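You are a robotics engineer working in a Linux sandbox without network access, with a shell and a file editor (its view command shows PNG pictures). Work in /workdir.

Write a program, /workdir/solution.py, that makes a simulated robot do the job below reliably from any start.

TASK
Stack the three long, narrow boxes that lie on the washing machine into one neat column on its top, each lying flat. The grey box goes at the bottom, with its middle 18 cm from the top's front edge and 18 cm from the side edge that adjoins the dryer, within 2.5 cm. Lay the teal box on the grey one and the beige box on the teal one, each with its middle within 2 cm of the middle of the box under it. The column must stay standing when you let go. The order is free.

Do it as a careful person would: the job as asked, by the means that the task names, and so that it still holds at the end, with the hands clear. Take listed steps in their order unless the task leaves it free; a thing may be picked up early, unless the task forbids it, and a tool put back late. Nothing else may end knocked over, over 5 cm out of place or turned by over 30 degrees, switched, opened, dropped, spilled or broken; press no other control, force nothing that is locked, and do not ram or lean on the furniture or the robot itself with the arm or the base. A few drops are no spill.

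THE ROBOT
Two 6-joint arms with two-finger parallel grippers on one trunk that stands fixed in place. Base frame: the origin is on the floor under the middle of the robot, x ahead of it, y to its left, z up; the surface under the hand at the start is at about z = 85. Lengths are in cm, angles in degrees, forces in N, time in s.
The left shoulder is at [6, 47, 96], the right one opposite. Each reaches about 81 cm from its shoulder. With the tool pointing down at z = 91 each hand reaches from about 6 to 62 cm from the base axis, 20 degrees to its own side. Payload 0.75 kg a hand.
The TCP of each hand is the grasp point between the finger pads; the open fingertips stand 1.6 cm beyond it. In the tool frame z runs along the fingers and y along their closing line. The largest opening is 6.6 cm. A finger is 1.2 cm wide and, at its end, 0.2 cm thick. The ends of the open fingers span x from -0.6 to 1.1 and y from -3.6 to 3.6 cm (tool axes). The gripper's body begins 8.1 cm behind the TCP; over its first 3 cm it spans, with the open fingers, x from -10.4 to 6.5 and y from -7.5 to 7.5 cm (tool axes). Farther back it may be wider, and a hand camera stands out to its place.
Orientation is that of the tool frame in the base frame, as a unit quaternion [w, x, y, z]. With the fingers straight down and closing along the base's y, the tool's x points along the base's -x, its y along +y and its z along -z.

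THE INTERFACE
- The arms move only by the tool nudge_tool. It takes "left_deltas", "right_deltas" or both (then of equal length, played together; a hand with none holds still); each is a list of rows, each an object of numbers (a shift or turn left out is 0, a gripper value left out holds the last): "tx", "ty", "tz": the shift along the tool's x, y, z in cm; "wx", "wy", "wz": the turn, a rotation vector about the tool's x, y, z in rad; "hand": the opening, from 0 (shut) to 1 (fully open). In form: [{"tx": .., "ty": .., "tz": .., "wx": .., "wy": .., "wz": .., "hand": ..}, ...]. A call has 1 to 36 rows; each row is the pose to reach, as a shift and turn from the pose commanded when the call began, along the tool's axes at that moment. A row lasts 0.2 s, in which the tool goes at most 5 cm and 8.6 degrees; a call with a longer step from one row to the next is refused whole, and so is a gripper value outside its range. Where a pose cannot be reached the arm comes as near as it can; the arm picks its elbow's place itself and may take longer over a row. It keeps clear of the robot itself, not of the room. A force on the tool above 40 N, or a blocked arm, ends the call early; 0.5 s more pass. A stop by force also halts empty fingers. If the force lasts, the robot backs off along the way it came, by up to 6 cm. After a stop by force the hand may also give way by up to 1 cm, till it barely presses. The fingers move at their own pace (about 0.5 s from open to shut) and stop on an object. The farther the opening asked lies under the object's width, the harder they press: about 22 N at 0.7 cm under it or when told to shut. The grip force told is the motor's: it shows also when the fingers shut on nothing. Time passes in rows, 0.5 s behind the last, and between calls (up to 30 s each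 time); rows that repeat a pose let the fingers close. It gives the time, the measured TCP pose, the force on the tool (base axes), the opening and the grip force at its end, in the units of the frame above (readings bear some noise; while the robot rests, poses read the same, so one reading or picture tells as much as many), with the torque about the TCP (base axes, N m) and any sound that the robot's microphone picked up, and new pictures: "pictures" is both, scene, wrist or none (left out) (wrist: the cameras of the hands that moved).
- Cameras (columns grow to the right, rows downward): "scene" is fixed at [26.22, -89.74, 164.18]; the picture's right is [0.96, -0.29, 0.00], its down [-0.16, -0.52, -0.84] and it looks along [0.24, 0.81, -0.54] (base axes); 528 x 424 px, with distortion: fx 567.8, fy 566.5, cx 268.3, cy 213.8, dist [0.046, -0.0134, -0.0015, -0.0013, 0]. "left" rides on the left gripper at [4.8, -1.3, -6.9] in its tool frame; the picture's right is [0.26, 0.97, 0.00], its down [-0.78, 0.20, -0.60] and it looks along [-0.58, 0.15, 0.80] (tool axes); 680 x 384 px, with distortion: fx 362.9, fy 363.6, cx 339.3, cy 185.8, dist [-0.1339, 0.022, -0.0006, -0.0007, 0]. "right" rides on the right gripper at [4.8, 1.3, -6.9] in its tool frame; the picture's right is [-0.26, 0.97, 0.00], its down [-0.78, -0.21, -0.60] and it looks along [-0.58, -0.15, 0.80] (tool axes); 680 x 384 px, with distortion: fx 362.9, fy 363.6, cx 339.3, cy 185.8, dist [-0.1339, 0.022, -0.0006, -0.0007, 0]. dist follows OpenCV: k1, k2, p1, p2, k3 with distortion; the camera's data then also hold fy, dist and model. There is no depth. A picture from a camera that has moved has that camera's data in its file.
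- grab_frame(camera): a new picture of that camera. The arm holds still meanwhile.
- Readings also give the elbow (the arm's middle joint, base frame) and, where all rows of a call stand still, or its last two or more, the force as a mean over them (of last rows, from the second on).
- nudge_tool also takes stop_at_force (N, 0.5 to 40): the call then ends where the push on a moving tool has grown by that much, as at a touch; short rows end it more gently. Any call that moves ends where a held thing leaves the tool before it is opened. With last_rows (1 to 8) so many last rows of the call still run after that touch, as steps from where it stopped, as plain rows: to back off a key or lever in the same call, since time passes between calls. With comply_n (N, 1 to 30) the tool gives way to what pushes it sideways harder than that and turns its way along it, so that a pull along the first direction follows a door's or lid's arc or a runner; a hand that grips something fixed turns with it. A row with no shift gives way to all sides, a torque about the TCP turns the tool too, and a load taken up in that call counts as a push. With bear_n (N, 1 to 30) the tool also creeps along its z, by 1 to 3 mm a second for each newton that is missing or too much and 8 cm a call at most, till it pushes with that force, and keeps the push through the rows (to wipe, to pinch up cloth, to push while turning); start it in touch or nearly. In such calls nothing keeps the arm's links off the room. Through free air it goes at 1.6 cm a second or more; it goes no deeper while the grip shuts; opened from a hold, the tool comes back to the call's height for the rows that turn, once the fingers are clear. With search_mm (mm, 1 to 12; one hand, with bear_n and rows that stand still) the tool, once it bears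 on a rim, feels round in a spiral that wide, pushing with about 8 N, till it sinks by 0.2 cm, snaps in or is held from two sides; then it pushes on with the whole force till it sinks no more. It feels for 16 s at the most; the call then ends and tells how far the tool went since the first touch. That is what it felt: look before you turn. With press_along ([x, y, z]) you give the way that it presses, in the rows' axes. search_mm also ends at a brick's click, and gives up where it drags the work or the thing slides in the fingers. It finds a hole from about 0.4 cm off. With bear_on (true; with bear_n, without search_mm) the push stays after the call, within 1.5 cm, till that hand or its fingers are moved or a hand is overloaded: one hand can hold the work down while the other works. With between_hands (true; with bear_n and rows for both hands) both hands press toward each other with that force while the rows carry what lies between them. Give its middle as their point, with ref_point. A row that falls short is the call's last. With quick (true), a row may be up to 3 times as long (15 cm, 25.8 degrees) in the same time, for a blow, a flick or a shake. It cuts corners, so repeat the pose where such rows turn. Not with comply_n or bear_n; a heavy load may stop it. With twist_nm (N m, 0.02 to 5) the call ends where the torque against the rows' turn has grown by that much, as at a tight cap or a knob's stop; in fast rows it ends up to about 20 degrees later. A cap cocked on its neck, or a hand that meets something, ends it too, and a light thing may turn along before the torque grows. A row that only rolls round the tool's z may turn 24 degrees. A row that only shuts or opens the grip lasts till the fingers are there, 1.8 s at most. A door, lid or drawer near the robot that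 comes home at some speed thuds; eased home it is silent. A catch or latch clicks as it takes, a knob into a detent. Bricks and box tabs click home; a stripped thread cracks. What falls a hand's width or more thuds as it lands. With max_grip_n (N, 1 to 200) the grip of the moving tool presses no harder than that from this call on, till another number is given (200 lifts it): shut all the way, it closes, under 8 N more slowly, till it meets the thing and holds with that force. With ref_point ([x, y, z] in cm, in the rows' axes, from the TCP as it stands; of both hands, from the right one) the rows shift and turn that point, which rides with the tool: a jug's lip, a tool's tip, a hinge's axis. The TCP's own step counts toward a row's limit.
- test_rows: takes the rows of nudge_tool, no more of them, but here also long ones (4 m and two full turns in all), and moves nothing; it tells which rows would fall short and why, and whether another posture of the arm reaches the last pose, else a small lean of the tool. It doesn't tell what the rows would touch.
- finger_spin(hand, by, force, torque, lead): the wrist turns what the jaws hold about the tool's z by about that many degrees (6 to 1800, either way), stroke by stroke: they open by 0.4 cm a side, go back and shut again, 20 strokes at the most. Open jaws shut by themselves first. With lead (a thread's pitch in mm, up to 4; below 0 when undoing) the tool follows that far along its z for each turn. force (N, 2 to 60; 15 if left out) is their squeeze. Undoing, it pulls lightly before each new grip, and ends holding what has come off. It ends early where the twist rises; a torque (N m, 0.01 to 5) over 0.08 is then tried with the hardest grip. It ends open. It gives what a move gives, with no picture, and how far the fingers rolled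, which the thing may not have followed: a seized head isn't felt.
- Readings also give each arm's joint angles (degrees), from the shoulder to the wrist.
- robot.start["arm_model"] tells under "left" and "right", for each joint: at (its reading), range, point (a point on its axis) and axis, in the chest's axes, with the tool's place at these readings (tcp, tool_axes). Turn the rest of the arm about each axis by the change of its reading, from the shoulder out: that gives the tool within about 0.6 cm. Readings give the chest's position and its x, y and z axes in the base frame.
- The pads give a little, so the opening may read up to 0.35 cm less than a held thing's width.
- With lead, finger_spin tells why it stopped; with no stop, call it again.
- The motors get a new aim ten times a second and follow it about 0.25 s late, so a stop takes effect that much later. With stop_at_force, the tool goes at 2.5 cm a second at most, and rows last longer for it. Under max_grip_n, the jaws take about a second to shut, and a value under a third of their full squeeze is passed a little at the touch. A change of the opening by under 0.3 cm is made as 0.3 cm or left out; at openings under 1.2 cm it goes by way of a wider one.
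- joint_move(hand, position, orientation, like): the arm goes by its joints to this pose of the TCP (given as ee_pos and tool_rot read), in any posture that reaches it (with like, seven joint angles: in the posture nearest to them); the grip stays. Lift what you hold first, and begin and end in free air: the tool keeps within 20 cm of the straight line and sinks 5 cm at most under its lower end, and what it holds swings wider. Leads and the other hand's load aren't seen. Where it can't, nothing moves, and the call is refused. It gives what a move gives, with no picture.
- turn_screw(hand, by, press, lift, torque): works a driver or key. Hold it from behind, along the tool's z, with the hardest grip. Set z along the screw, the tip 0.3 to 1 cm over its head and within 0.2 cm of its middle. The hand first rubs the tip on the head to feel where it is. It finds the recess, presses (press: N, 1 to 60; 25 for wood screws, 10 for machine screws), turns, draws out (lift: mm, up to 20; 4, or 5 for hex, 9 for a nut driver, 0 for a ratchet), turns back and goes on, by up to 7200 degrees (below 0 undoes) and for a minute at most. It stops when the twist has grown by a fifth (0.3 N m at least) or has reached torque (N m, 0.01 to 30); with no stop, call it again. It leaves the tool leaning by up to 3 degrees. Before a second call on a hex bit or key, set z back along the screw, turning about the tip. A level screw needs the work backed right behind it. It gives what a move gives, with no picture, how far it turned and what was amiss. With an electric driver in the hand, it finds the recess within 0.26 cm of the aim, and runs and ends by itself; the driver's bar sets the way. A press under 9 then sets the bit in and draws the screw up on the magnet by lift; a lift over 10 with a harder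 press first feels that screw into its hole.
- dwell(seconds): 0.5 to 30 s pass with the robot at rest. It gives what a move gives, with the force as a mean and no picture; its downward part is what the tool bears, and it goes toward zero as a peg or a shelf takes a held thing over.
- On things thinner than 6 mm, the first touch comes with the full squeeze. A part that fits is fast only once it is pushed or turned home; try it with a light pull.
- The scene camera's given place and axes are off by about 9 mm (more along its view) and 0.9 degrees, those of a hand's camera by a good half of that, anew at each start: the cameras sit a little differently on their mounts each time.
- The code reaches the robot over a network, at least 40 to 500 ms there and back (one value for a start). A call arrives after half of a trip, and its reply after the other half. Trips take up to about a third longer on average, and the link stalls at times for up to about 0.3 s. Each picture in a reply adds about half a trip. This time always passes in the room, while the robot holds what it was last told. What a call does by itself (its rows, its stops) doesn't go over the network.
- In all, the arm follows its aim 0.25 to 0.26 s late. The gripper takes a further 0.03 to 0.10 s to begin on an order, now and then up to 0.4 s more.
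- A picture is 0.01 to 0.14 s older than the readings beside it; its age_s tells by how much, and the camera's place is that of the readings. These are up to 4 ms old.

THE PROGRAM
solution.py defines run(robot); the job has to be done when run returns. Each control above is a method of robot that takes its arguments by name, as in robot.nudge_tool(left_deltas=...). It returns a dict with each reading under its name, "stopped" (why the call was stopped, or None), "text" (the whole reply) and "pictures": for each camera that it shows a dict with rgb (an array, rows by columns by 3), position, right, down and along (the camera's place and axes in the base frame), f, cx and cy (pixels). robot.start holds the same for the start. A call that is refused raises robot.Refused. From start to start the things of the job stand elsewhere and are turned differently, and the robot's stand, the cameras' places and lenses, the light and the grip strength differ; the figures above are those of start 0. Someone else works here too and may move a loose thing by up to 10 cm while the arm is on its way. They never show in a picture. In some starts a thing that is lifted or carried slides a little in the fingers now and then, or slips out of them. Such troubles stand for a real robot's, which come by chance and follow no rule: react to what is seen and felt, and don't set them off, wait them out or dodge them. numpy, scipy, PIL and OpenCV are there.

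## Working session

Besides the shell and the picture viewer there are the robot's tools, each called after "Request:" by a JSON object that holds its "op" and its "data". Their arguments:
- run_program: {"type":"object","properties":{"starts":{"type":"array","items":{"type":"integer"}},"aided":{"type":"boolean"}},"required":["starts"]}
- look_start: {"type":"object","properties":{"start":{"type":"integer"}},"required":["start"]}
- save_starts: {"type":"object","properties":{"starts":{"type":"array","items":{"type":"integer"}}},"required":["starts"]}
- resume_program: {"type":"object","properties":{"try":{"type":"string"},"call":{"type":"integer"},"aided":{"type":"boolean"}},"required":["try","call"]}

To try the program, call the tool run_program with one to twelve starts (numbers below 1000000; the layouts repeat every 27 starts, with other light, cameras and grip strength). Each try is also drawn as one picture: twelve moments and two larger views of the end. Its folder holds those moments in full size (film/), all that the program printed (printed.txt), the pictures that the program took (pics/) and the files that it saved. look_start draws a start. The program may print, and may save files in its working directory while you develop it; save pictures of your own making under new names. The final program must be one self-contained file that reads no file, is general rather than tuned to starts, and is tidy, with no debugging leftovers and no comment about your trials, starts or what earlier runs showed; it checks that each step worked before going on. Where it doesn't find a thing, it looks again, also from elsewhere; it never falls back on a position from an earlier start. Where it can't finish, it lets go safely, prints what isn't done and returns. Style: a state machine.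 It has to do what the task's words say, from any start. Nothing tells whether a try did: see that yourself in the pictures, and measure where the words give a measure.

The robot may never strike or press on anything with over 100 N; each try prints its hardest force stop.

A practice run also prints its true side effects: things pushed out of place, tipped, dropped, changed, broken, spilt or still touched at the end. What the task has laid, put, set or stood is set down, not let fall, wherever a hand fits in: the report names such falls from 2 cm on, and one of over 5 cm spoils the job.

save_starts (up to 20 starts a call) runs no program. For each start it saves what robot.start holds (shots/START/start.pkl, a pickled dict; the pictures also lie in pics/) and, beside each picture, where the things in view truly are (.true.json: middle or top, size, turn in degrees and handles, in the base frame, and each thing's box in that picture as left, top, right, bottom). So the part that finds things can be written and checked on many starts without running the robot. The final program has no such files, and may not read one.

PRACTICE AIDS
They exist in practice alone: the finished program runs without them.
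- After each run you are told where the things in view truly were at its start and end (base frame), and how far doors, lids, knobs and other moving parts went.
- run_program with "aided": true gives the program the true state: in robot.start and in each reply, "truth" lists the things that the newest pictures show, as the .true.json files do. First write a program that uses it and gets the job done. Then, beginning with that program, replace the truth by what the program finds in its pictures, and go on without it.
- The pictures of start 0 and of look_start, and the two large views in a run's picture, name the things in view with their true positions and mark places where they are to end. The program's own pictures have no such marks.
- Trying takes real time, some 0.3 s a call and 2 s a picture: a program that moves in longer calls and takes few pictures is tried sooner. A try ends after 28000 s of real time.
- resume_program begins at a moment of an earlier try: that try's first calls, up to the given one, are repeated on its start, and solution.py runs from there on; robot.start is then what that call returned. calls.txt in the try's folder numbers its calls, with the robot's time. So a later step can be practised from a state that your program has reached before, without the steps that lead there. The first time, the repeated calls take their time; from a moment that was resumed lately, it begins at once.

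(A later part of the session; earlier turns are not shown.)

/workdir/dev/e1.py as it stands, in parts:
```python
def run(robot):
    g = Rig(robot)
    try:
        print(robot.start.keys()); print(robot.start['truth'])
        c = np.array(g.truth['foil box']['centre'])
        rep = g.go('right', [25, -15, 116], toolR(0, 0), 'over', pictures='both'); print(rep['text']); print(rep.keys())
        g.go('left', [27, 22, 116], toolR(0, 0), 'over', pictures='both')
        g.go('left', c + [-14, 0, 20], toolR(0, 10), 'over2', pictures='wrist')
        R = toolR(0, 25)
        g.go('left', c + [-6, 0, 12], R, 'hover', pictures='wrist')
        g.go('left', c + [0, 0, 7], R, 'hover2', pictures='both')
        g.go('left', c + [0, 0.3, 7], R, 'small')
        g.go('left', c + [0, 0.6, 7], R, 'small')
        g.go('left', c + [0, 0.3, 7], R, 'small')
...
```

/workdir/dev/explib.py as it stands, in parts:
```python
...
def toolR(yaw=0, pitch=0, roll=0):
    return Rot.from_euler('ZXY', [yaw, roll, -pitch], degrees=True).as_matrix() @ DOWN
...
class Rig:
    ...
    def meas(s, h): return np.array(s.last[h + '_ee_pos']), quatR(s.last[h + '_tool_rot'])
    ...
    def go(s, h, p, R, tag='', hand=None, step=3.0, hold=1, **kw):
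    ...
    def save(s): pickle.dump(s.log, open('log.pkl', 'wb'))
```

View /workdir/runs/004_start0/film.png

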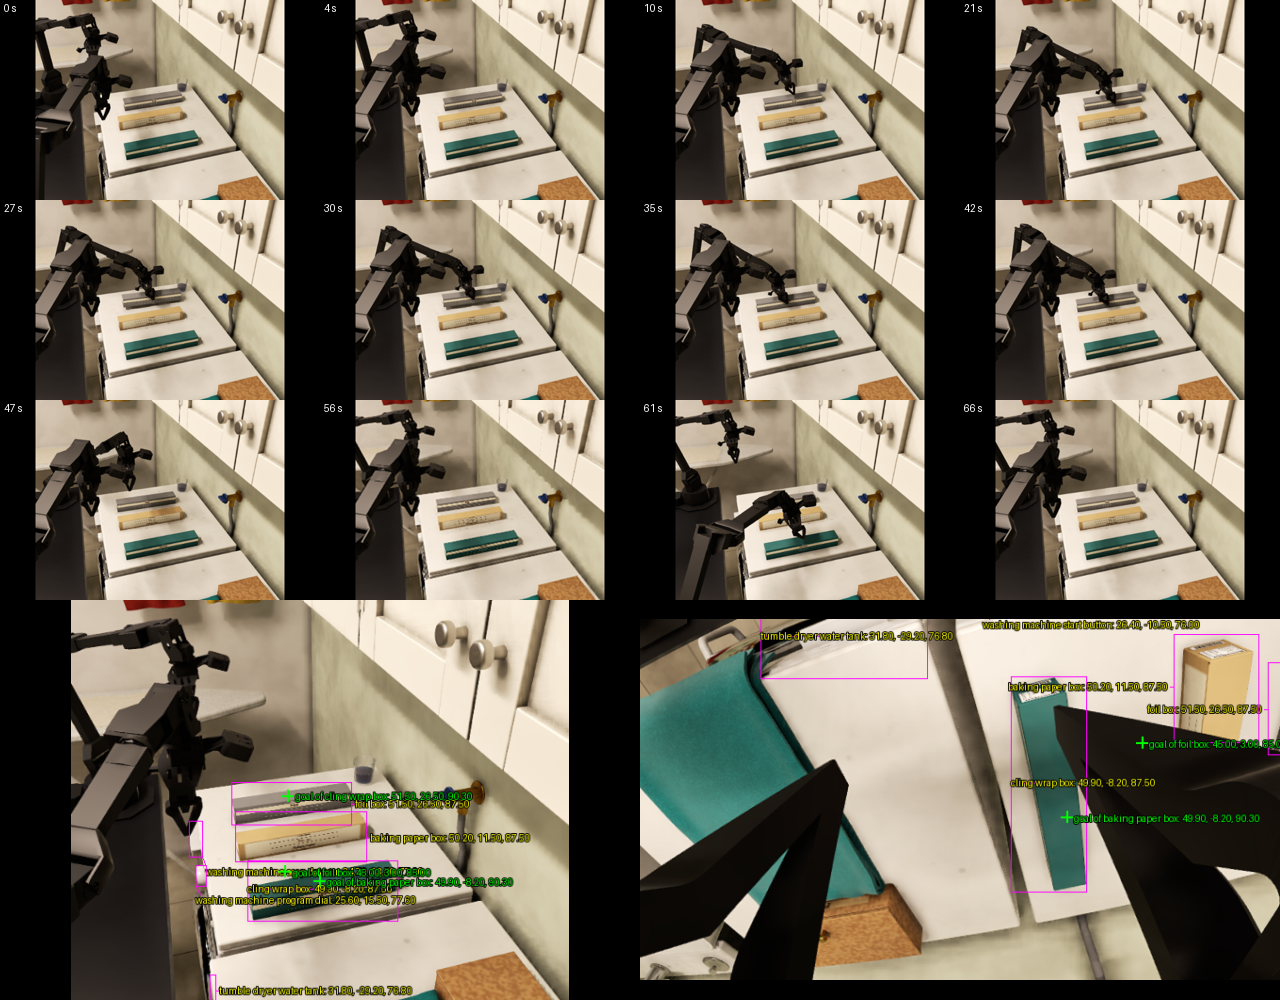

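```bash
cd /workdir; cat > dev/show.py <<'E'
import pickle, sys, numpy as np, cv2
def tile(ims, cols, out, scale=1.0):
    H=max(i.shape[0] for i in ims); W=max(i.shape[1] for i in ims)
    ims=[cv2.copyMakeBorder(i,0,H-i.shape[0],0,W-i.shape[1],0) for i in ims]
    while len(ims)%cols: ims.append(np.zeros_like(ims[0]))
    m=np.vstack([np.hstack(ims[i:i+cols]) for i in range(0,len(ims),cols)])
    cv2.imwrite(out,cv2.resize(m,None,fx=scale,fy=scale,interpolation=cv2.INTER_AREA))
if __name__=='__main__':
    log=pickle.load(open(sys.argv[1]+'/log.pkl','rb')); ims=[]
    for k in sys.argv[2:]:
        i=int(k[:-1]); c={'l':'left','r':'right','s':'scene'}[k[-1]]
        im=log[i][1]['pictures'][c]['rgb'][:,:,::-1].copy(); cv2.putText(im,k+' '+log[i][0],(5,20),0,0.7,(0,0,255),2); ims.append(im)
    tile(ims,3,'z.png',0.85)
E
python3 dev/show.py runs/004_start0 2l 3l 4l 5l 12l 14l 23l 24l 25l 26l 28r 29r; python3 -c "
import pickle
log=pickle.load(open('runs/004_start0/log.pkl','rb'))
print(log[24][1]['text']); print(log[24][1].keys()); print(log[16][1]['text'], log[16][1]['taken'])"
```

```text
clock: 46.9
left_ee_pos: [40.47, 8.77, 109.42]
left_tool_rot: [0.037, -0.001, 0.999, 0.003]
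left_ft_force: [-5.8, 8.8, -2.4]
left_wrist_torque: [-0.2, -0.32, -0.05]
left_opening: 6.61
left_gripper_force: 0.0
left_joint angles: [49.3, 43.9, 0.0, 14.2, -3.8, 119.3, 47.4]
left_elbow: [22.41, 28.0, 113.5]
left hand out of reach, approached as far as the arm can: row 9 (row 9: the arm is stretched; short by 2.1 cm and 2.0 degrees)
right_ee_pos: [25.02, -15.29, 115.98]
right_tool_rot: [-0.001, 0.0, 1.0, -0.003]
right_ft_force: [1.8, 3.9, 0.7]
right_wrist_torque: [0.05, -0.03, -0.02]
right_opening: 6.61
right_gripper_force: 0.1
right_joint angles: [59.0, 6.0, 0.0, 63.0, 0.0, 111.3, 59.0]
right_elbow: [10.7, -39.2, 125.21]
left joints allow a turn about the tool's z of: [220.0, -120.0]
chest position: [-0.0, 0.01, 96.0]
chest axes: [[1.0, 0.0, 0.0], [0.0, 1.0, 0.0], [0.0, 0.0, 1.0]]
dict_keys(['stopped', 'text', 'clock', 'left_ee_pos', 'left_tool_rot', 'left_ft_force', 'left_wrist_torque', 'left_opening', 'left_gripper_force', 'left_joint angles', 'left_elbow', 'left hand out of reach, approached as far as the arm can', 'right_ee_pos', 'right_tool_rot', 'right_ft_force', 'right_wrist_torque', 'right_opening', 'right_gripper_force', 'right_joint angles', 'right_elbow', "left joints allow a turn about the tool's z of", 'chest position', 'chest axes', 'truth', 'pictures'])
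taken 
```

View /workdir/z.png

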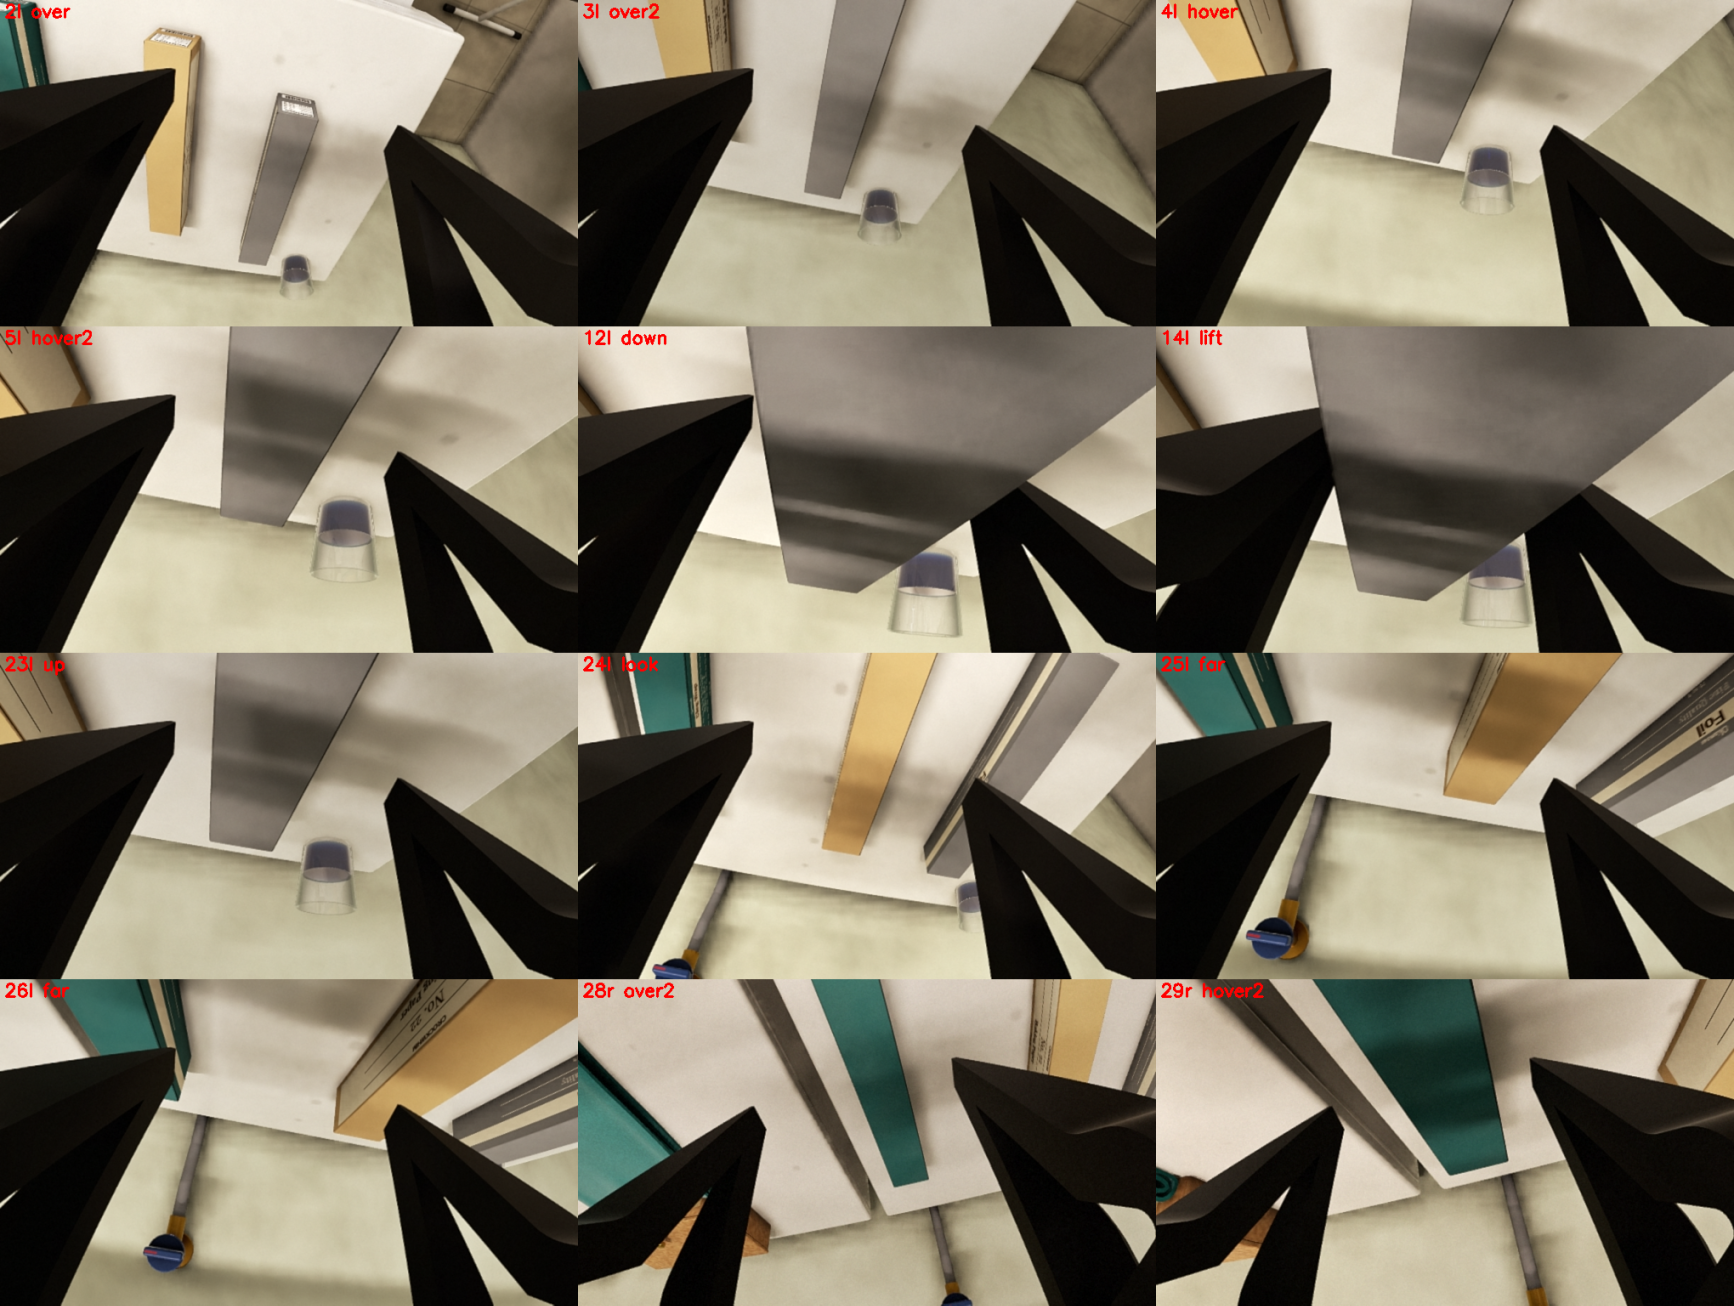

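```bash
cd /workdir; cat > dev/geo.py <<'E'
import pickle, json, numpy as np, cv2
from scipy.spatial.transform import Rotation as Rot
NAMES={'foil box':'grey','cling wrap box':'teal','baking paper box':'beige'}
def load_start(s):
    d=pickle.load(open(f'/workdir/shots/{s}/start.pkl','rb')); th={}
    for s2 in [x for x in range(s%27,200,27)]:
        for c in ['scene','left','right']:
            try:
                for t in json.load(open(f'/workdir/shots/{s2}/pics/000_{c}.true.json'))['things']: th[t['name']]=t
            except FileNotFoundError: pass
    return d,th
def corner_of(th):
    if 'washing machine top' in th:
        t=th['washing machine top']['top']; return np.array([t[0]-27.5,t[1]-30])
    t=th['tumble dryer water tank']['centre']; return np.array([t[0]-31.8+27,t[1]+29.2-15])
def proj(pic,X,R=None,p=None):
    if R is None: R=np.array([pic['right'],pic['down'],pic['along']]); p=np.array(pic['position'])
    c=(X-p)@R.T; z=c[...,2]; x=c[...,0]/np.maximum(z,1e-3); y=c[...,1]/np.maximum(z,1e-3)
    k1,k2,p1,p2,k3=pic['dist']; r2=np.minimum(x*x+y*y,3); d=1+k1*r2+k2*r2*r2
    return np.stack([pic['f']*(x*d+2*p1*x*y+p2*(r2+2*x*x))+pic['cx'],pic['fy']*(y*d+p1*(r2+2*y*y)+2*p2*x*y)+pic['cy']],-1),z
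def wire(im,pic,A,B,col,k=1,R=None,p=None):
    X=A+(B-A)*np.linspace(0,1,60)[:,None]; uv,z=proj(pic,X,R,p); ok=(z>1)&(np.abs(uv).max(1)<1500)
    if ok.sum()>1: cv2.polylines(im,[np.round(((uv[ok]+.5)*k-.5)*16).astype(np.int32)],False,col,1,cv2.LINE_AA,4)
def wirebox(im,pic,c,Rb,half,col,k=1,R=None,p=None):
    for ax in range(3):
        for a in (-1,1):
            for b in (-1,1):
                v=np.zeros(3); v[(ax+1)%3]=a; v[(ax+2)%3]=b; e=np.eye(3)[ax]
                wire(im,pic,c+Rb@((v-e)*half),c+Rb@((v+e)*half),col,k,R,p)
def overlay(pic,th,k=1,R=None,p=None):
    im=cv2.resize(pic['rgb'][:,:,::-1].copy(),None,fx=k,fy=k,interpolation=cv2.INTER_CUBIC)
    for n in NAMES:
        if n in th: wirebox(im,pic,np.array(th[n]['centre']),Rot.from_euler('z',th[n]['yaw'],degrees=True).as_matrix(),np.array([15.5,2.5,2.5]),(0,0,255),k,R,p)
    c=corner_of(th); wirebox(im,pic,np.r_[c+[27.5,30],85],np.eye(3),np.array([27.5,30,0]),(255,0,0),k,R,p)
    return im
E
cd dev; python3 -c "
from geo import *; from show import tile
ims=[]
for s in [0,3,5,9]:
    d,th=load_start(s)
    for c in ['scene','left','right']: ims.append(overlay(d['pictures'][c],th))
tile(ims,3,'../z.png',0.85)
"
```

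```text
(no output)
```

View /workdir/z.png

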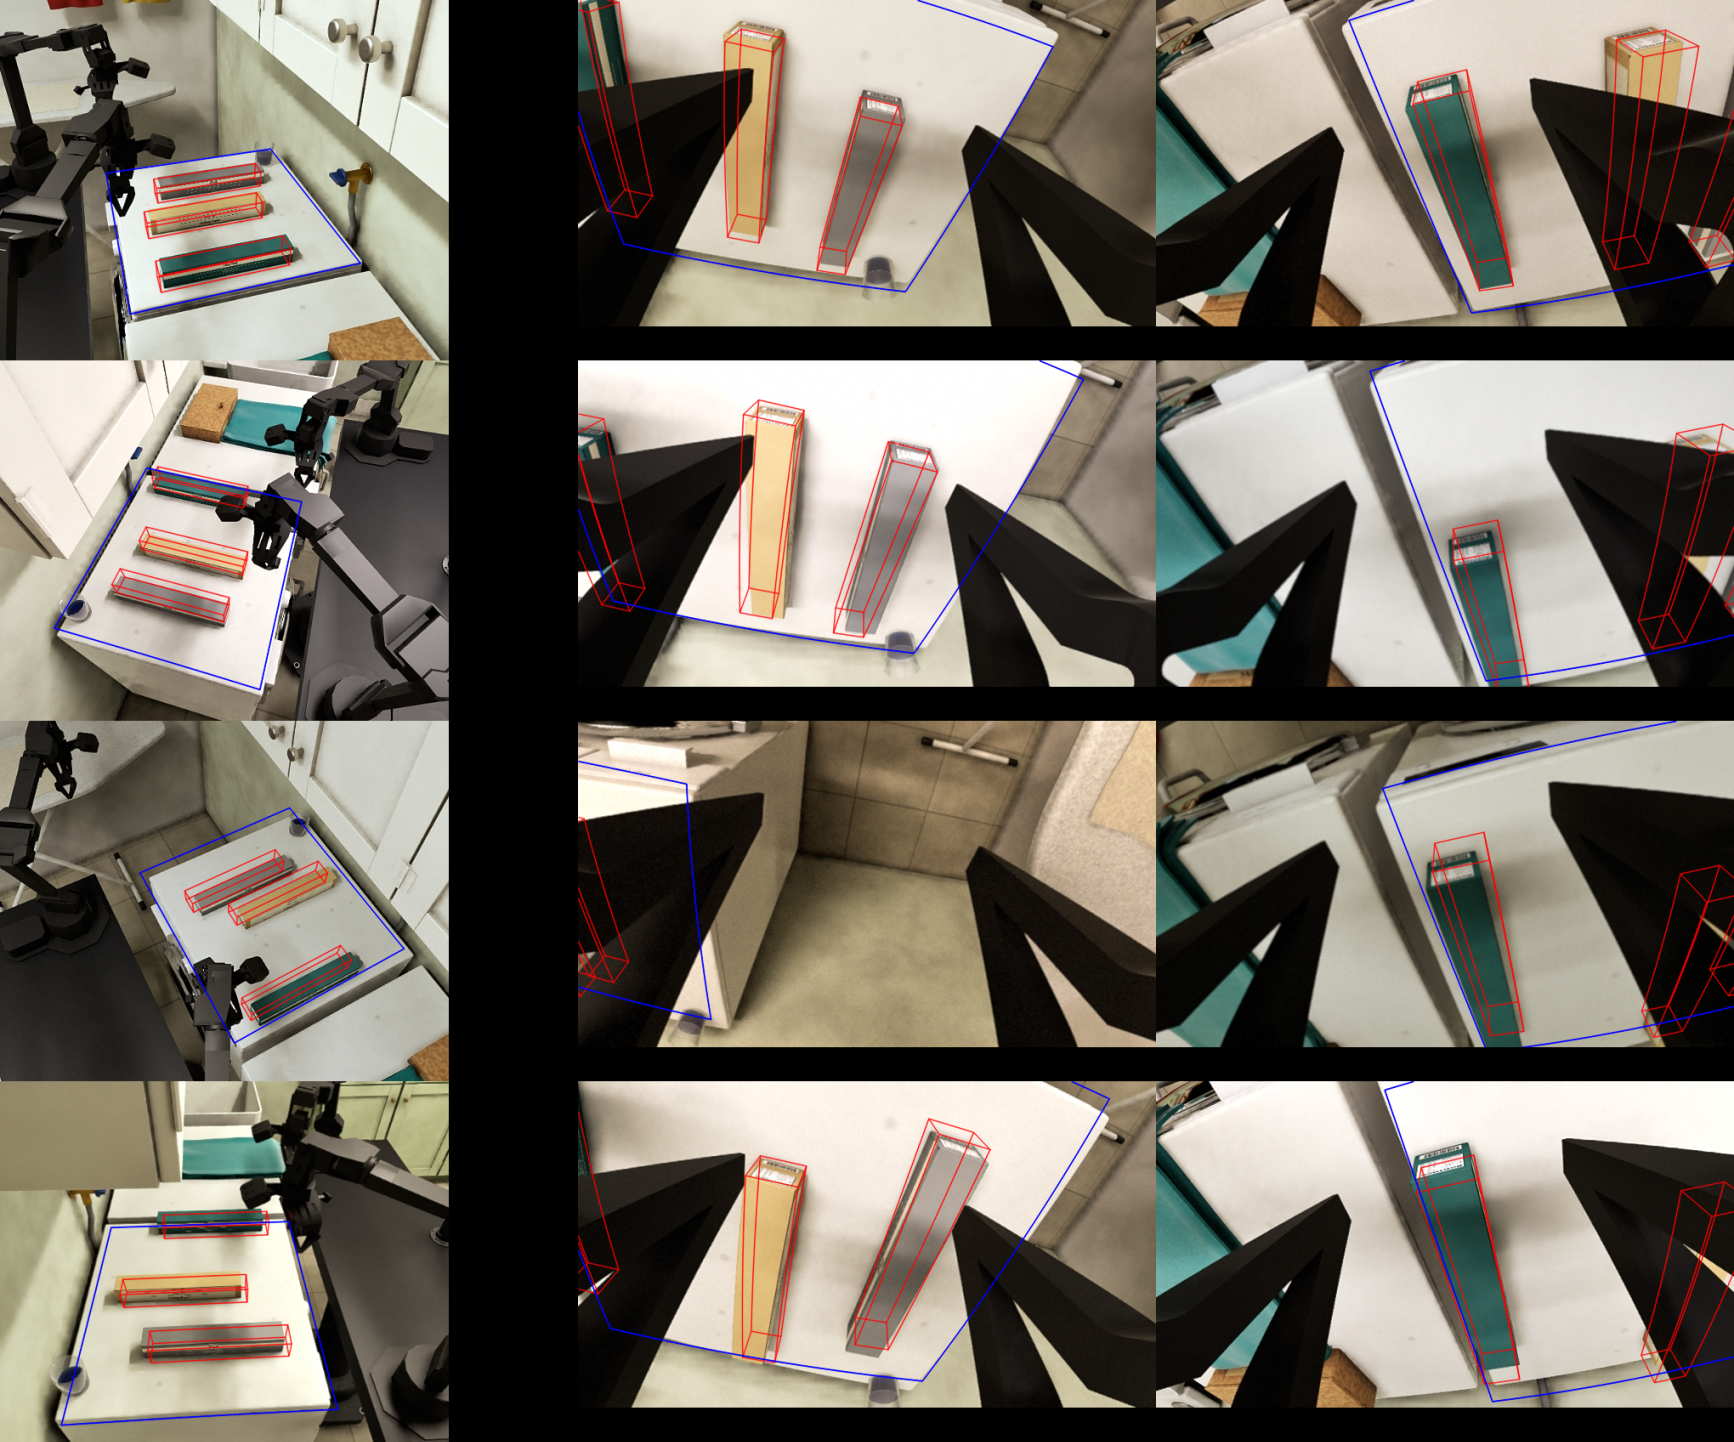

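```bash
cd /workdir; cat > dev/e2.py <<'E'
def trial(g, h, name, off, pitch, force, roll=0, depth=1.3):
    t = g.truth[name]; c = np.array(t['centre']); yaw = t['yaw']
    R = toolR(yaw, pitch, roll); ax = np.array([np.cos(np.radians(yaw)), np.sin(np.radians(yaw)), 0])
    p = c - off * ax + [0, 0, 2.5 - depth]
    print('== trial', name, off, pitch, force, roll)
    g.go(h, p + [0, 0, 9], R, 'hi')
    g.go(h, p + [0, 0, 5], R, 'hover', pictures='wrist')
    q = p + (g.cmd[h][0] - g.meas(h)[0])
    g.go(h, q, R, 'down', step=1.5)
    g.go(h, q, R, 'grip', hand=0.0, max_grip_n=force, hold=5, pictures='wrist'); print('   ', g.truth[name])
    g.go(h, q + [0, 0, 8], R, 'lift', step=1.5, pictures='wrist'); print('   ', g.truth[name])
    g.go(h, q + [-2, 0, 8], R, 'mv', step=2)
    g.go(h, q + [0, 0, 8], R, 'mv', step=2, hold=15, pictures='both'); print('   ', g.truth[name])
    g.go(h, q + [0, 0, -0.2], R, 'set', step=1)
    g.go(h, q + [0, 0, -0.2], R, 'open', hand=1.0, hold=3)
    g.go(h, q + [0, 0, 10], R, 'up', pictures='wrist'); print('   ', g.truth[name])
def run(robot):
    g = Rig(robot)
    try:
        g.go('right', [22, -22, 114], toolR(20, 0), 'over', pictures='wrist')
        trial(g, 'left', 'foil box', 3, 30, 10)
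        trial(g, 'left', 'foil box', 6, 33, 14)
        trial(g, 'left', 'baking paper box', 3, 30, 10, roll=-5)
        trial(g, 'left', 'baking paper box', 6, 35, 14)
        g.go('left', [25, 30, 114], toolR(-10, 0), 'over', pictures='wrist')
        trial(g, 'right', 'cling wrap box', 3, 30, 10)
        trial(g, 'right', 'cling wrap box', 6, 30, 14)
        g.go('right', [22, -15, 114], toolR(20, 0), 'over', pictures='both')
    finally:
        g.save()
E
cat dev/explib.py dev/e2.py > solution.py
```

```text
(no output)
```

Request:
{"op": "run_program", "data": {"starts": [0], "aided": true}}

```text
start 0: the program ran to its end; ended at 162 s after 63 calls; force stops 0; side effects: none; picture: runs/005_start0/film.png
truly, at the start (base frame, cm): foil box middle [55.2, 26.7, 87.5], turned 0.0 degrees; washing machine top top [54.5, 15.0, 85.0], turned -90.0 degrees; cling wrap box middle [49.9, -8.2, 87.5], turned 0.0 degrees; baking paper box middle [50.2, 11.5, 87.5], turned 0.0 degrees; washing machine start button middle [26.4, -10.5, 76.0], slid to -0.0 (shut 0.0, open 0.2); washing machine power button middle [26.4, 0.0, 76.0], slid to -0.0 (shut 0.0, open 0.2); washing machine program dial middle [25.6, 15.5, 77.6], turned to 0.0 degrees (shut 0.0, open 315.0); tumble dryer water tank middle [31.8, -29.2, 76.8], slid to 0.0 (shut 0.0, open 20.0); washing machine soap drawer middle [34.7, 33.5, 77.0], slid to 0.0 (shut 0.0, open 20.0)
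truly, at the end (base frame, cm): foil box middle [55.3, 25.7, 87.5], turned -2.0 degrees; washing machine top top [54.5, 15.0, 85.0], turned -90.0 degrees; cling wrap box middle [49.9, -7.7, 87.5], turned -4.0 degrees; baking paper box middle [50.1, 10.5, 87.5], turned -3.0 degrees; washing machine start button middle [26.4, -10.5, 76.0], slid to -0.0 (shut 0.0, open 0.2); washing machine soap drawer middle [34.7, 33.5, 77.0], slid to 0.0 (shut 0.0, open 20.0); washing machine program dial middle [25.6, 15.5, 77.6], turned to 0.0 degrees (shut 0.0, open 315.0); washing machine power button middle [26.4, 0.0, 76.0], slid to -0.0 (shut 0.0, open 0.2); tumble dryer water tank middle [31.8, -29.2, 76.8], slid to 0.0 (shut 0.0, open 20.0)
truly, parts that move: washing machine start button slides from 0 (shut) to 2 (open) mm: -0 at the start, -0 to -0 on the way, -0 at the end; washing machine power button slides from 0 (shut) to 2 (open) mm: -0 at the start, -0 to -0 on the way, -0 at the end; washing machine program dial turns from 0 (shut) to 315 (open) degrees: 0 at the start, 0 to 0 on the way, 0 at the end; tumble dryer water tank slides from 0 (shut) to 200 (open) mm: 0 at the start, 0 to 0 on the way, 0 at the end; washing machine soap drawer slides from 0 (shut) to 200 (open) mm: 0 at the start, 0 to 0 on the way, 0 at the end; washing machine water valve turns from 0 (shut) to 90 (open) degrees: 90 at the start, 90 to 90 on the way, 90 at the end
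op None
51 open right t 131.5 cmd [46.93 -8.2  87.56] err [0.01 0.33 1.14] rot [ 0.8 -0.3  0.1] F [0.3, 1.3, 0.5] open 6.61 gf 0.0 stop None
52 up right t 133.4 cmd [46.93 -8.2  97.76] err [-0.07  0.02 -1.76] rot [-1.2  1.2  0.1] F [-0.6, -0.9, -8.1] open 6.61 gf 0.0 stop None
    {'name': 'cling wrap box', 'centre': [49.9, -7.8, 87.5], 'size': [31.0, 5.0, 5.0], 'yaw': -2.0, 'tilt': 0, 'foot_top_z': [85.0, 90.0]}
== trial cling wrap box 6 30 14 0
53 hi right t 135.1 cmd [43.9  -7.59 97.7 ] err [ 0.12  0.04 -1.22] rot [-0.8  0.8  0.1] F [12.2, 14.9, -0.3] open 6.61 gf 0.0 stop None
54 hover right t 136.6 cmd [43.9  -7.59 93.7 ] err [0.08 0.15 0.76] rot [ 0.8 -0.3 -0. ] F [1.8, 1.8, 5.1] open 6.61 gf 0.0 stop None
55 down right t 138.7 cmd [43.83 -7.74 87.94] err [0.09 0.22 0.94] rot [ 0.6 -0.4  0. ] F [1.0, 2.8, 6.9] open 6.61 gf 0.1 stop None
56 grip right t 141.5 cmd [43.83 -7.74 87.94] err [0.11 0.21 0.86] rot [ 0.6 -0.3  0. ] F [-6.5, -7.6, 3.0] open 4.96 gf 11.8 stop None
    {'name': 'cling wrap box', 'centre': [50.0, -7.6, 87.5], 'size': [31.0, 5.0, 5.0], 'yaw': -2.0, 'tilt': 0, 'foot_top_z': [85.0, 90.0]}
57 lift right t 144.5 cmd [43.83 -7.74 95.94] err [-0.21 -0.17 -2.24] rot [-1.6  1.6  0. ] F [-0.3, -1.4, -9.7] open 4.9 gf 12.9 stop None
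    {'name': 'cling wrap box', 'centre': [49.5, -8.1, 91.0], 'size': [31.0, 5.0, 5.0], 'yaw': -3.0, 'tilt': 13, 'foot_top_z': [85.0, 97.0]}
58 mv right t 146.0 cmd [41.83 -7.74 95.94] err [-0.09 -0.25 -2.01] rot [-1.4  1.4 -0.3] F [12.7, 18.1, -2.4] open 4.9 gf 12.5 stop None
59 mv right t 150.2 cmd [43.83 -7.74 95.94] err [-0.32 -0.21 -0.42] rot [ 0.2  0.3 -0.2] F [-8.2, -10.0, -3.4] open 4.9 gf 13.6 stop None
    {'name': 'cling wrap box', 'centre': [49.4, -8.1, 92.8], 'size': [31.0, 5.0, 5.0], 'yaw': -3.0, 'tilt': 14, 'foot_top_z': [86.6, 99.0]}
60 set right t 153.5 cmd [43.83 -7.74 87.74] err [0.06 0.25 1.18] rot [ 0.9 -0.5  0.1] F [-1.6, 1.8, 8.4] open 4.9 gf 13.0 stop None
61 open right t 156.2 cmd [43.83 -7.74 87.74] err [0.05 0.25 1.17] rot [ 0.9 -0.5  0.1] F [2.8, 4.0, 1.3] open 6.58 gf 0.1 stop None
62 up right t 158.2 cmd [43.83 -7.74 97.94] err [-0.04  0.16 -1.56] rot [-1.1  1.3  0. ] F [-1.3, 0.0, -7.9] open 6.58 gf 0.0 stop None
    {'name': 'cling wrap box', 'centre': [49.9, -7.7, 87.5], 'size': [31.0, 5.0, 5.0], 'yaw': -4.0, 'tilt': 0, 'foot_top_z': [85.0, 90.0]}
63 over right t 161.5 cmd [ 22. -15. 114.] err [ 0.2  -0.03 -0.74] rot [-0.8  0.1 -0.3] F [0.9, -1.2, -8.4] open 6.58 gf 0.1 stop None
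```

```bash
cd /workdir; grep -E "==|name|grip|lift| set " runs/005_start0/printed.txt | sed "s/'size': \[31.0, 5.0, 5.0\], //; s/'name': //" | cut -c1-170
```

```text
== trial foil box 3 30 10 0
5 grip left t 12.4 cmd [52.09 26.66 88.14] err [0.08 0.04 0.58] rot [-0.5 -0.4  0.2] F [1.6, 0.3, 5.8] open 4.93 gf 10.6 stop None
    {'foil box', 'centre': [55.2, 26.4, 87.5], 'yaw': 0.0, 'tilt': 0, 'foot_top_z': [85.0, 90.0]}
6 lift left t 14.9 cmd [52.09 26.66 96.14] err [-0.44  0.28 -2.65] rot [ 1.2  2.8 -0. ] F [-0.5, 0.0, -12.8] open 4.9 gf 10.1 stop None
    {'foil box', 'centre': [54.6, 26.7, 91.8], 'yaw': -1.0, 'tilt': 9, 'foot_top_z': [86.8, 96.8]}
    {'foil box', 'centre': [54.7, 26.5, 94.2], 'yaw': -1.0, 'tilt': 7, 'foot_top_z': [89.8, 98.5]}
9 set left t 23.9 cmd [52.09 26.66 87.94] err [ 0.18 -0.15  0.77] rot [-0.5 -0.5  0.2] F [3.7, -1.2, 10.1] open 4.9 gf 9.9 stop None
    {'foil box', 'centre': [55.3, 26.2, 87.5], 'yaw': -1.0, 'tilt': 0, 'foot_top_z': [85.0, 90.0]}
== trial foil box 6 33 14 0
15 grip left t 36.9 cmd [49.09 26.33 88.18] err [ 0.25 -0.15  0.45] rot [-0.5 -0.4  0.3] F [-1.3, 1.0, 3.8] open 4.93 gf 12.3 stop None
    {'foil box', 'centre': [55.3, 25.8, 87.5], 'yaw': -1.0, 'tilt': 0, 'foot_top_z': [85.0, 90.0]}
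16 lift left t 39.4 cmd [49.09 26.33 96.18] err [-0.34  0.16 -2.21] rot [1.1 2.7 0.2] F [-0.6, 0.9, -13.5] open 4.93 gf 12.2 stop None
    {'foil box', 'centre': [54.6, 26.1, 91.6], 'yaw': -2.0, 'tilt': 12, 'foot_top_z': [85.8, 97.4]}
    {'foil box', 'centre': [54.6, 26.2, 93.8], 'yaw': -2.0, 'tilt': 10, 'foot_top_z': [88.6, 99.0]}
19 set left t 48.4 cmd [49.09 26.33 87.98] err [ 0.23 -0.09  0.69] rot [-0.6 -0.2  0.5] F [1.9, -1.2, 7.5] open 4.9 gf 11.9 stop None
    {'foil box', 'centre': [55.3, 25.7, 87.5], 'yaw': -2.0, 'tilt': 0, 'foot_top_z': [85.0, 90.0]}
== trial baking paper box 3 30 10 -5
25 grip left t 61.9 cmd [46.92 11.57 88.05] err [0.28 0.06 0.55] rot [-0.3 -0.4  0.4] F [-0.7, 0.7, 7.3] open 4.99 gf 10.0 stop None
    {'baking paper box', 'centre': [50.2, 11.2, 87.5], 'yaw': 0.0, 'tilt': 0, 'foot_top_z': [85.0, 90.0]}
26 lift left t 64.5 cmd [46.92 11.57 96.05] err [-0.2   0.35 -2.67] rot [2.2 2.4 0.2] F [1.5, -1.9, -11.3] open 4.93 gf 9.3 stop None
    {'baking paper box', 'centre': [49.7, 11.5, 91.6], 'yaw': -3.0, 'tilt': 14, 'foot_top_z': [85.4, 97.8]}
    {'baking paper box', 'centre': [49.7, 11.3, 94.1], 'yaw': -3.0, 'tilt': 12, 'foot_top_z': [88.3, 99.9]}
29 set left t 74.0 cmd [46.92 11.57 87.85] err [ 0.15 -0.14  0.86] rot [-0.3 -0.4 -0.1] F [3.2, -5.5, 9.7] open 4.93 gf 9.1 stop None
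    {'baking paper box', 'centre': [50.1, 10.9, 87.5], 'yaw': -2.0, 'tilt': 0, 'foot_top_z': [85.0, 90.0]}
== trial baking paper box 6 35 14 0
35 grip left t 87.2 cmd [44.   11.31 88.24] err [ 0.21 -0.35  0.51] rot [-0.3 -0.4 -0. ] F [0.3, 0.2, 3.7] open 4.96 gf 11.9 stop None
    {'baking paper box', 'centre': [50.2, 10.5, 87.5], 'yaw': -1.0, 'tilt': 0, 'foot_top_z': [85.0, 90.0]}
36 lift left t 89.8 cmd [44.   11.31 96.24] err [-0.27  0.33 -2.59] rot [2.4 1.8 0.2] F [-0.1, 1.1, -13.1] open 4.93 gf 11.8 stop None
    {'baking paper box', 'centre': [49.6, 11.2, 91.5], 'yaw': -1.0, 'tilt': 10, 'foot_top_z': [86.3, 96.7]}
    {'baking paper box', 'centre': [49.6, 11.2, 93.7], 'yaw': -2.0, 'tilt': 9, 'foot_top_z': [88.9, 98.5]}
39 set left t 99.2 cmd [44.   11.31 88.04] err [ 0.18 -0.08  0.67] rot [-0.5 -0.7  0.3] F [-4.6, 5.5, 7.7] open 4.9 gf 13.1 stop None
    {'baking paper box', 'centre': [50.1, 10.5, 87.5], 'yaw': -3.0, 'tilt': 0, 'foot_top_z': [85.0, 90.0]}
== trial cling wrap box 3 30 10 0
46 grip right t 117.3 cmd [46.93 -8.2  87.76] err [0.05 0.15 0.85] rot [ 0.4 -0.2 -0. ] F [-6.6, -8.4, 1.4] open 4.96 gf 10.0 stop None
    {'cling wrap box', 'centre': [49.9, -7.9, 87.5], 'yaw': 0.0, 'tilt': 0, 'foot_top_z': [85.0, 90.0]}
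47 lift right t 119.8 cmd [46.93 -8.2  95.76] err [-0.22 -0.03 -2.64] rot [-2.   2.1 -0.2] F [0.7, 0.4, -11.6] open 4.93 gf 9.0 stop None
    {'cling wrap box', 'centre': [49.6, -8.2, 91.3], 'yaw': -1.0, 'tilt': 14, 'foot_top_z': [85.0, 97.6]}
    {'cling wrap box', 'centre': [49.6, -8.0, 93.8], 'yaw': -1.0, 'tilt': 13, 'foot_top_z': [87.8, 99.8]}
50 set right t 128.7 cmd [46.93 -8.2  87.56] err [0.04 0.31 1.16] rot [ 0.8 -0.3  0.2] F [-0.6, 2.8, 8.6] open 4.9 gf 9.3 stop None
    {'cling wrap box', 'centre': [49.9, -7.8, 87.5], 'yaw': -2.0, 'tilt': 0, 'foot_top_z': [85.0, 90.0]}
== trial cling wrap box 6 30 14 0
56 grip right t 141.5 cmd [43.83 -7.74 87.94] err [0.11 0.21 0.86] rot [ 0.6 -0.3  0. ] F [-6.5, -7.6, 3.0] open 4.96 gf 11.8 stop None
    {'cling wrap box', 'centre': [50.0, -7.6, 87.5], 'yaw': -2.0, 'tilt': 0, 'foot_top_z': [85.0, 90.0]}
57 lift right t 144.5 cmd [43.83 -7.74 95.94] err [-0.21 -0.17 -2.24] rot [-1.6  1.6  0. ] F [-0.3, -1.4, -9.7] open 4.9 gf 12.9 stop None
    {'cling wrap box', 'centre': [49.5, -8.1, 91.0], 'yaw': -3.0, 'tilt': 13, 'foot_top_z': [85.0, 97.0]}
    {'cling wrap box', 'centre': [49.4, -8.1, 92.8], 'yaw': -3.0, 'tilt': 14, 'foot_top_z': [86.6, 99.0]}
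60 set right t 153.5 cmd [43.83 -7.74 87.74] err [0.06 0.25 1.18] rot [ 0.9 -0.5  0.1] F [-1.6, 1.8, 8.4] open 4.9 gf 13.0 stop None
    {'cling wrap box', 'centre': [49.9, -7.7, 87.5], 'yaw': -4.0, 'tilt': 0, 'foot_top_z': [85.0, 90.0]}
```

```bash
cd /workdir; python3 - <<'E'
s=open('dev/e2.py').read()
s=s[:s.index('def run')].replace(", pictures='wrist'","").replace("pictures='both'","pictures='scene'").replace("hand=0.0, max_grip_n=force, hold=5)","hand=0.0, max_grip_n=force, hold=5, pictures='wrist')").replace("'lift', step=1.5)","'lift', step=1.5, pictures='wrist')").replace("'up')","'up', pictures='wrist')")
s+='''def run(robot):
    g = Rig(robot)
    try:
        g.go('right', [22, -22, 114], toolR(20, 0), 'over')
        trial(g, 'left', 'foil box', 1, 30, 15)
        trial(g, 'left', 'foil box', 2, 30, 15)
        trial(g, 'left', 'foil box', 2, 20, 15, depth=2.5)
        trial(g, 'left', 'baking paper box', 1, 30, 15)
        trial(g, 'left', 'baking paper box', 2, 30, 200)
        trial(g, 'left', 'baking paper box', -1.5, 30, 15)
        g.go('left', [25, 30, 114], toolR(-10, 0), 'over')
        trial(g, 'right', 'cling wrap box', 1, 34, 15)
        trial(g, 'right', 'cling wrap box', 0, 34, 8)
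        g.go('right', [22, -15, 114], toolR(20, 0), 'over', pictures='both')
    finally:
        g.save()
'''
open('dev/e3.py','w').write(s)
E
cat dev/explib.py dev/e3.py > solution.py
```

```text
(no output)
```

Request:
{"op": "run_program", "data": {"starts": [0], "aided": true}}

```text
start 0: the program ran to its end; ended at 206 s after 83 calls; force stops 0; side effects: none; picture: runs/006_start0/film.png
truly, at the start (base frame, cm): foil box middle [55.2, 26.7, 87.5], turned 0.0 degrees; washing machine top top [54.5, 15.0, 85.0], turned -90.0 degrees; cling wrap box middle [49.9, -8.2, 87.5], turned 0.0 degrees; baking paper box middle [50.2, 11.5, 87.5], turned 0.0 degrees; washing machine start button middle [26.4, -10.5, 76.0], slid to -0.0 (shut 0.0, open 0.2); washing machine power button middle [26.4, 0.0, 76.0], slid to -0.0 (shut 0.0, open 0.2); washing machine program dial middle [25.6, 15.5, 77.6], turned to 0.0 degrees (shut 0.0, open 315.0); tumble dryer water tank middle [31.8, -29.2, 76.8], slid to 0.0 (shut 0.0, open 20.0); washing machine soap drawer middle [34.7, 33.5, 77.0], slid to 0.0 (shut 0.0, open 20.0)
truly, at the end (base frame, cm): foil box middle [55.3, 25.9, 87.5], turned -2.0 degrees; washing machine top top [54.5, 15.0, 85.0], turned -90.0 degrees; cling wrap box middle [49.7, -7.7, 87.5], turned -1.0 degrees; baking paper box middle [49.7, 10.5, 87.5], turned -2.0 degrees; washing machine start button middle [26.4, -10.5, 76.0], slid to -0.0 (shut 0.0, open 0.2); washing machine soap drawer middle [34.7, 33.5, 77.0], slid to 0.0 (shut 0.0, open 20.0); washing machine program dial middle [25.6, 15.5, 77.6], turned to 0.0 degrees (shut 0.0, open 315.0); washing machine power button middle [26.4, 0.0, 76.0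], slid to -0.0 (shut 0.0, open 0.2); tumble dryer water tank middle [31.8, -29.2, 76.8], slid to 0.0 (shut 0.0, open 20.0)
truly, parts that move: washing machine start button slides from 0 (shut) to 2 (open) mm: -0 at the start, -0 to -0 on the way, -0 at the end; washing machine power button slides from 0 (shut) to 2 (open) mm: -0 at the start, -0 to -0 on the way, -0 at the end; washing machine program dial turns from 0 (shut) to 315 (open) degrees: 0 at the start, 0 to 0 on the way, 0 at the end; tumble dryer water tank slides from 0 (shut) to 200 (open) mm: 0 at the start, 0 to 0 on the way, 0 at the end; washing machine soap drawer slides from 0 (shut) to 200 (open) mm: 0 at the start, 0 to 0 on the way, 0 at the end; washing machine water valve turns from 0 (shut) to 90 (open) degrees: 90 at the start, 90 to 90 on the way, 90 at the end
stop None
71 open right t 175.2 cmd [48.92 -8.12 87.67] err [-0.07  0.2   0.7 ] rot [ 0.6 -0.1  0.1] F [-1.1, 0.2, 0.8] open 6.61 gf 0.1 stop None
72 up right t 177.1 cmd [48.92 -8.12 97.87] err [-0.23 -0.06 -1.98] rot [-1.2  1.2 -0. ] F [-0.6, -0.5, -8.5] open 6.61 gf 0.1 stop None
    {'name': 'cling wrap box', 'centre': [49.7, -7.8, 87.5], 'size': [31.0, 5.0, 5.0], 'yaw': 0.0, 'tilt': 0, 'foot_top_z': [85.0, 90.0]}
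== trial cling wrap box 0 34 8 0
73 hi right t 178.7 cmd [49.7 -7.8 97.7] err [-0.3   0.08 -0.17] rot [0.3 0.2 0.1] F [-11.0, -13.5, -4.3] open 6.61 gf 0.0 stop None
74 hover right t 180.2 cmd [49.7 -7.8 93.7] err [-0.21  0.13  0.67] rot [ 0.8 -0.2  0. ] F [0.2, 2.5, 5.4] open 6.61 gf 0.0 stop None
75 down right t 182.1 cmd [49.91 -7.93 88.03] err [-0.04  0.27  0.66] rot [ 0.8 -0.2  0. ] F [0.7, 2.0, 4.7] open 6.61 gf 0.1 stop None
76 grip right t 185.4 cmd [49.91 -7.93 88.03] err [-0.    0.16  0.54] rot [ 0.7  0.  -0. ] F [-1.6, -2.3, 4.1] open 5.02 gf 6.5 stop None
    {'name': 'cling wrap box', 'centre': [49.7, -7.6, 87.5], 'size': [31.0, 5.0, 5.0], 'yaw': 0.0, 'tilt': 0, 'foot_top_z': [85.0, 90.0]}
77 lift right t 188.0 cmd [49.91 -7.93 96.03] err [-0.21 -0.13 -2.57] rot [-1.7  2.1 -0. ] F [1.9, 3.3, -11.0] open 4.99 gf 6.3 stop None
    {'name': 'cling wrap box', 'centre': [49.5, -7.9, 92.4], 'size': [31.0, 5.0, 5.0], 'yaw': -1.0, 'tilt': 2, 'foot_top_z': [89.5, 95.3]}
78 mv right t 189.5 cmd [47.91 -7.93 96.03] err [-0.03 -0.1  -2.07] rot [-1.6  2.  -0.4] F [17.1, 19.6, -2.7] open 4.99 gf 6.2 stop None
79 mv right t 193.6 cmd [49.91 -7.93 96.03] err [-0.36 -0.06 -0.06] rot [0.1 0.5 0. ] F [-11.0, -12.5, -5.3] open 4.99 gf 6.5 stop None
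    {'name': 'cling wrap box', 'centre': [49.4, -7.8, 94.9], 'size': [31.0, 5.0, 5.0], 'yaw': 0.0, 'tilt': 1, 'foot_top_z': [92.3, 97.6]}
80 set right t 196.7 cmd [49.91 -7.93 87.83] err [-0.    0.12  0.7 ] rot [ 0.6 -0.3 -0.1] F [2.2, 4.2, 7.9] open 4.99 gf 6.3 stop None
81 open right t 199.5 cmd [49.91 -7.93 87.83] err [0.05 0.1  0.76] rot [ 0.6 -0.6 -0.1] F [6.7, 7.2, 2.0] open 6.58 gf 0.1 stop None
82 up right t 201.4 cmd [49.91 -7.93 98.03] err [-0.04  0.08 -1.97] rot [-1.4  1.6 -0.1] F [-0.4, -0.6, -8.3] open 6.58 gf 0.0 stop None
    {'name': 'cling wrap box', 'centre': [49.7, -7.7, 87.5], 'size': [31.0, 5.0, 5.0], 'yaw': -1.0, 'tilt': 0, 'foot_top_z': [85.0, 90.0]}
83 over right t 204.9 cmd [ 22. -15. 114.] err [-0.01  0.38 -0.7 ] rot [-1.1  0.2 -0.2] F [1.6, 1.0, -8.0] open 6.58 gf 0.1 stop None
```

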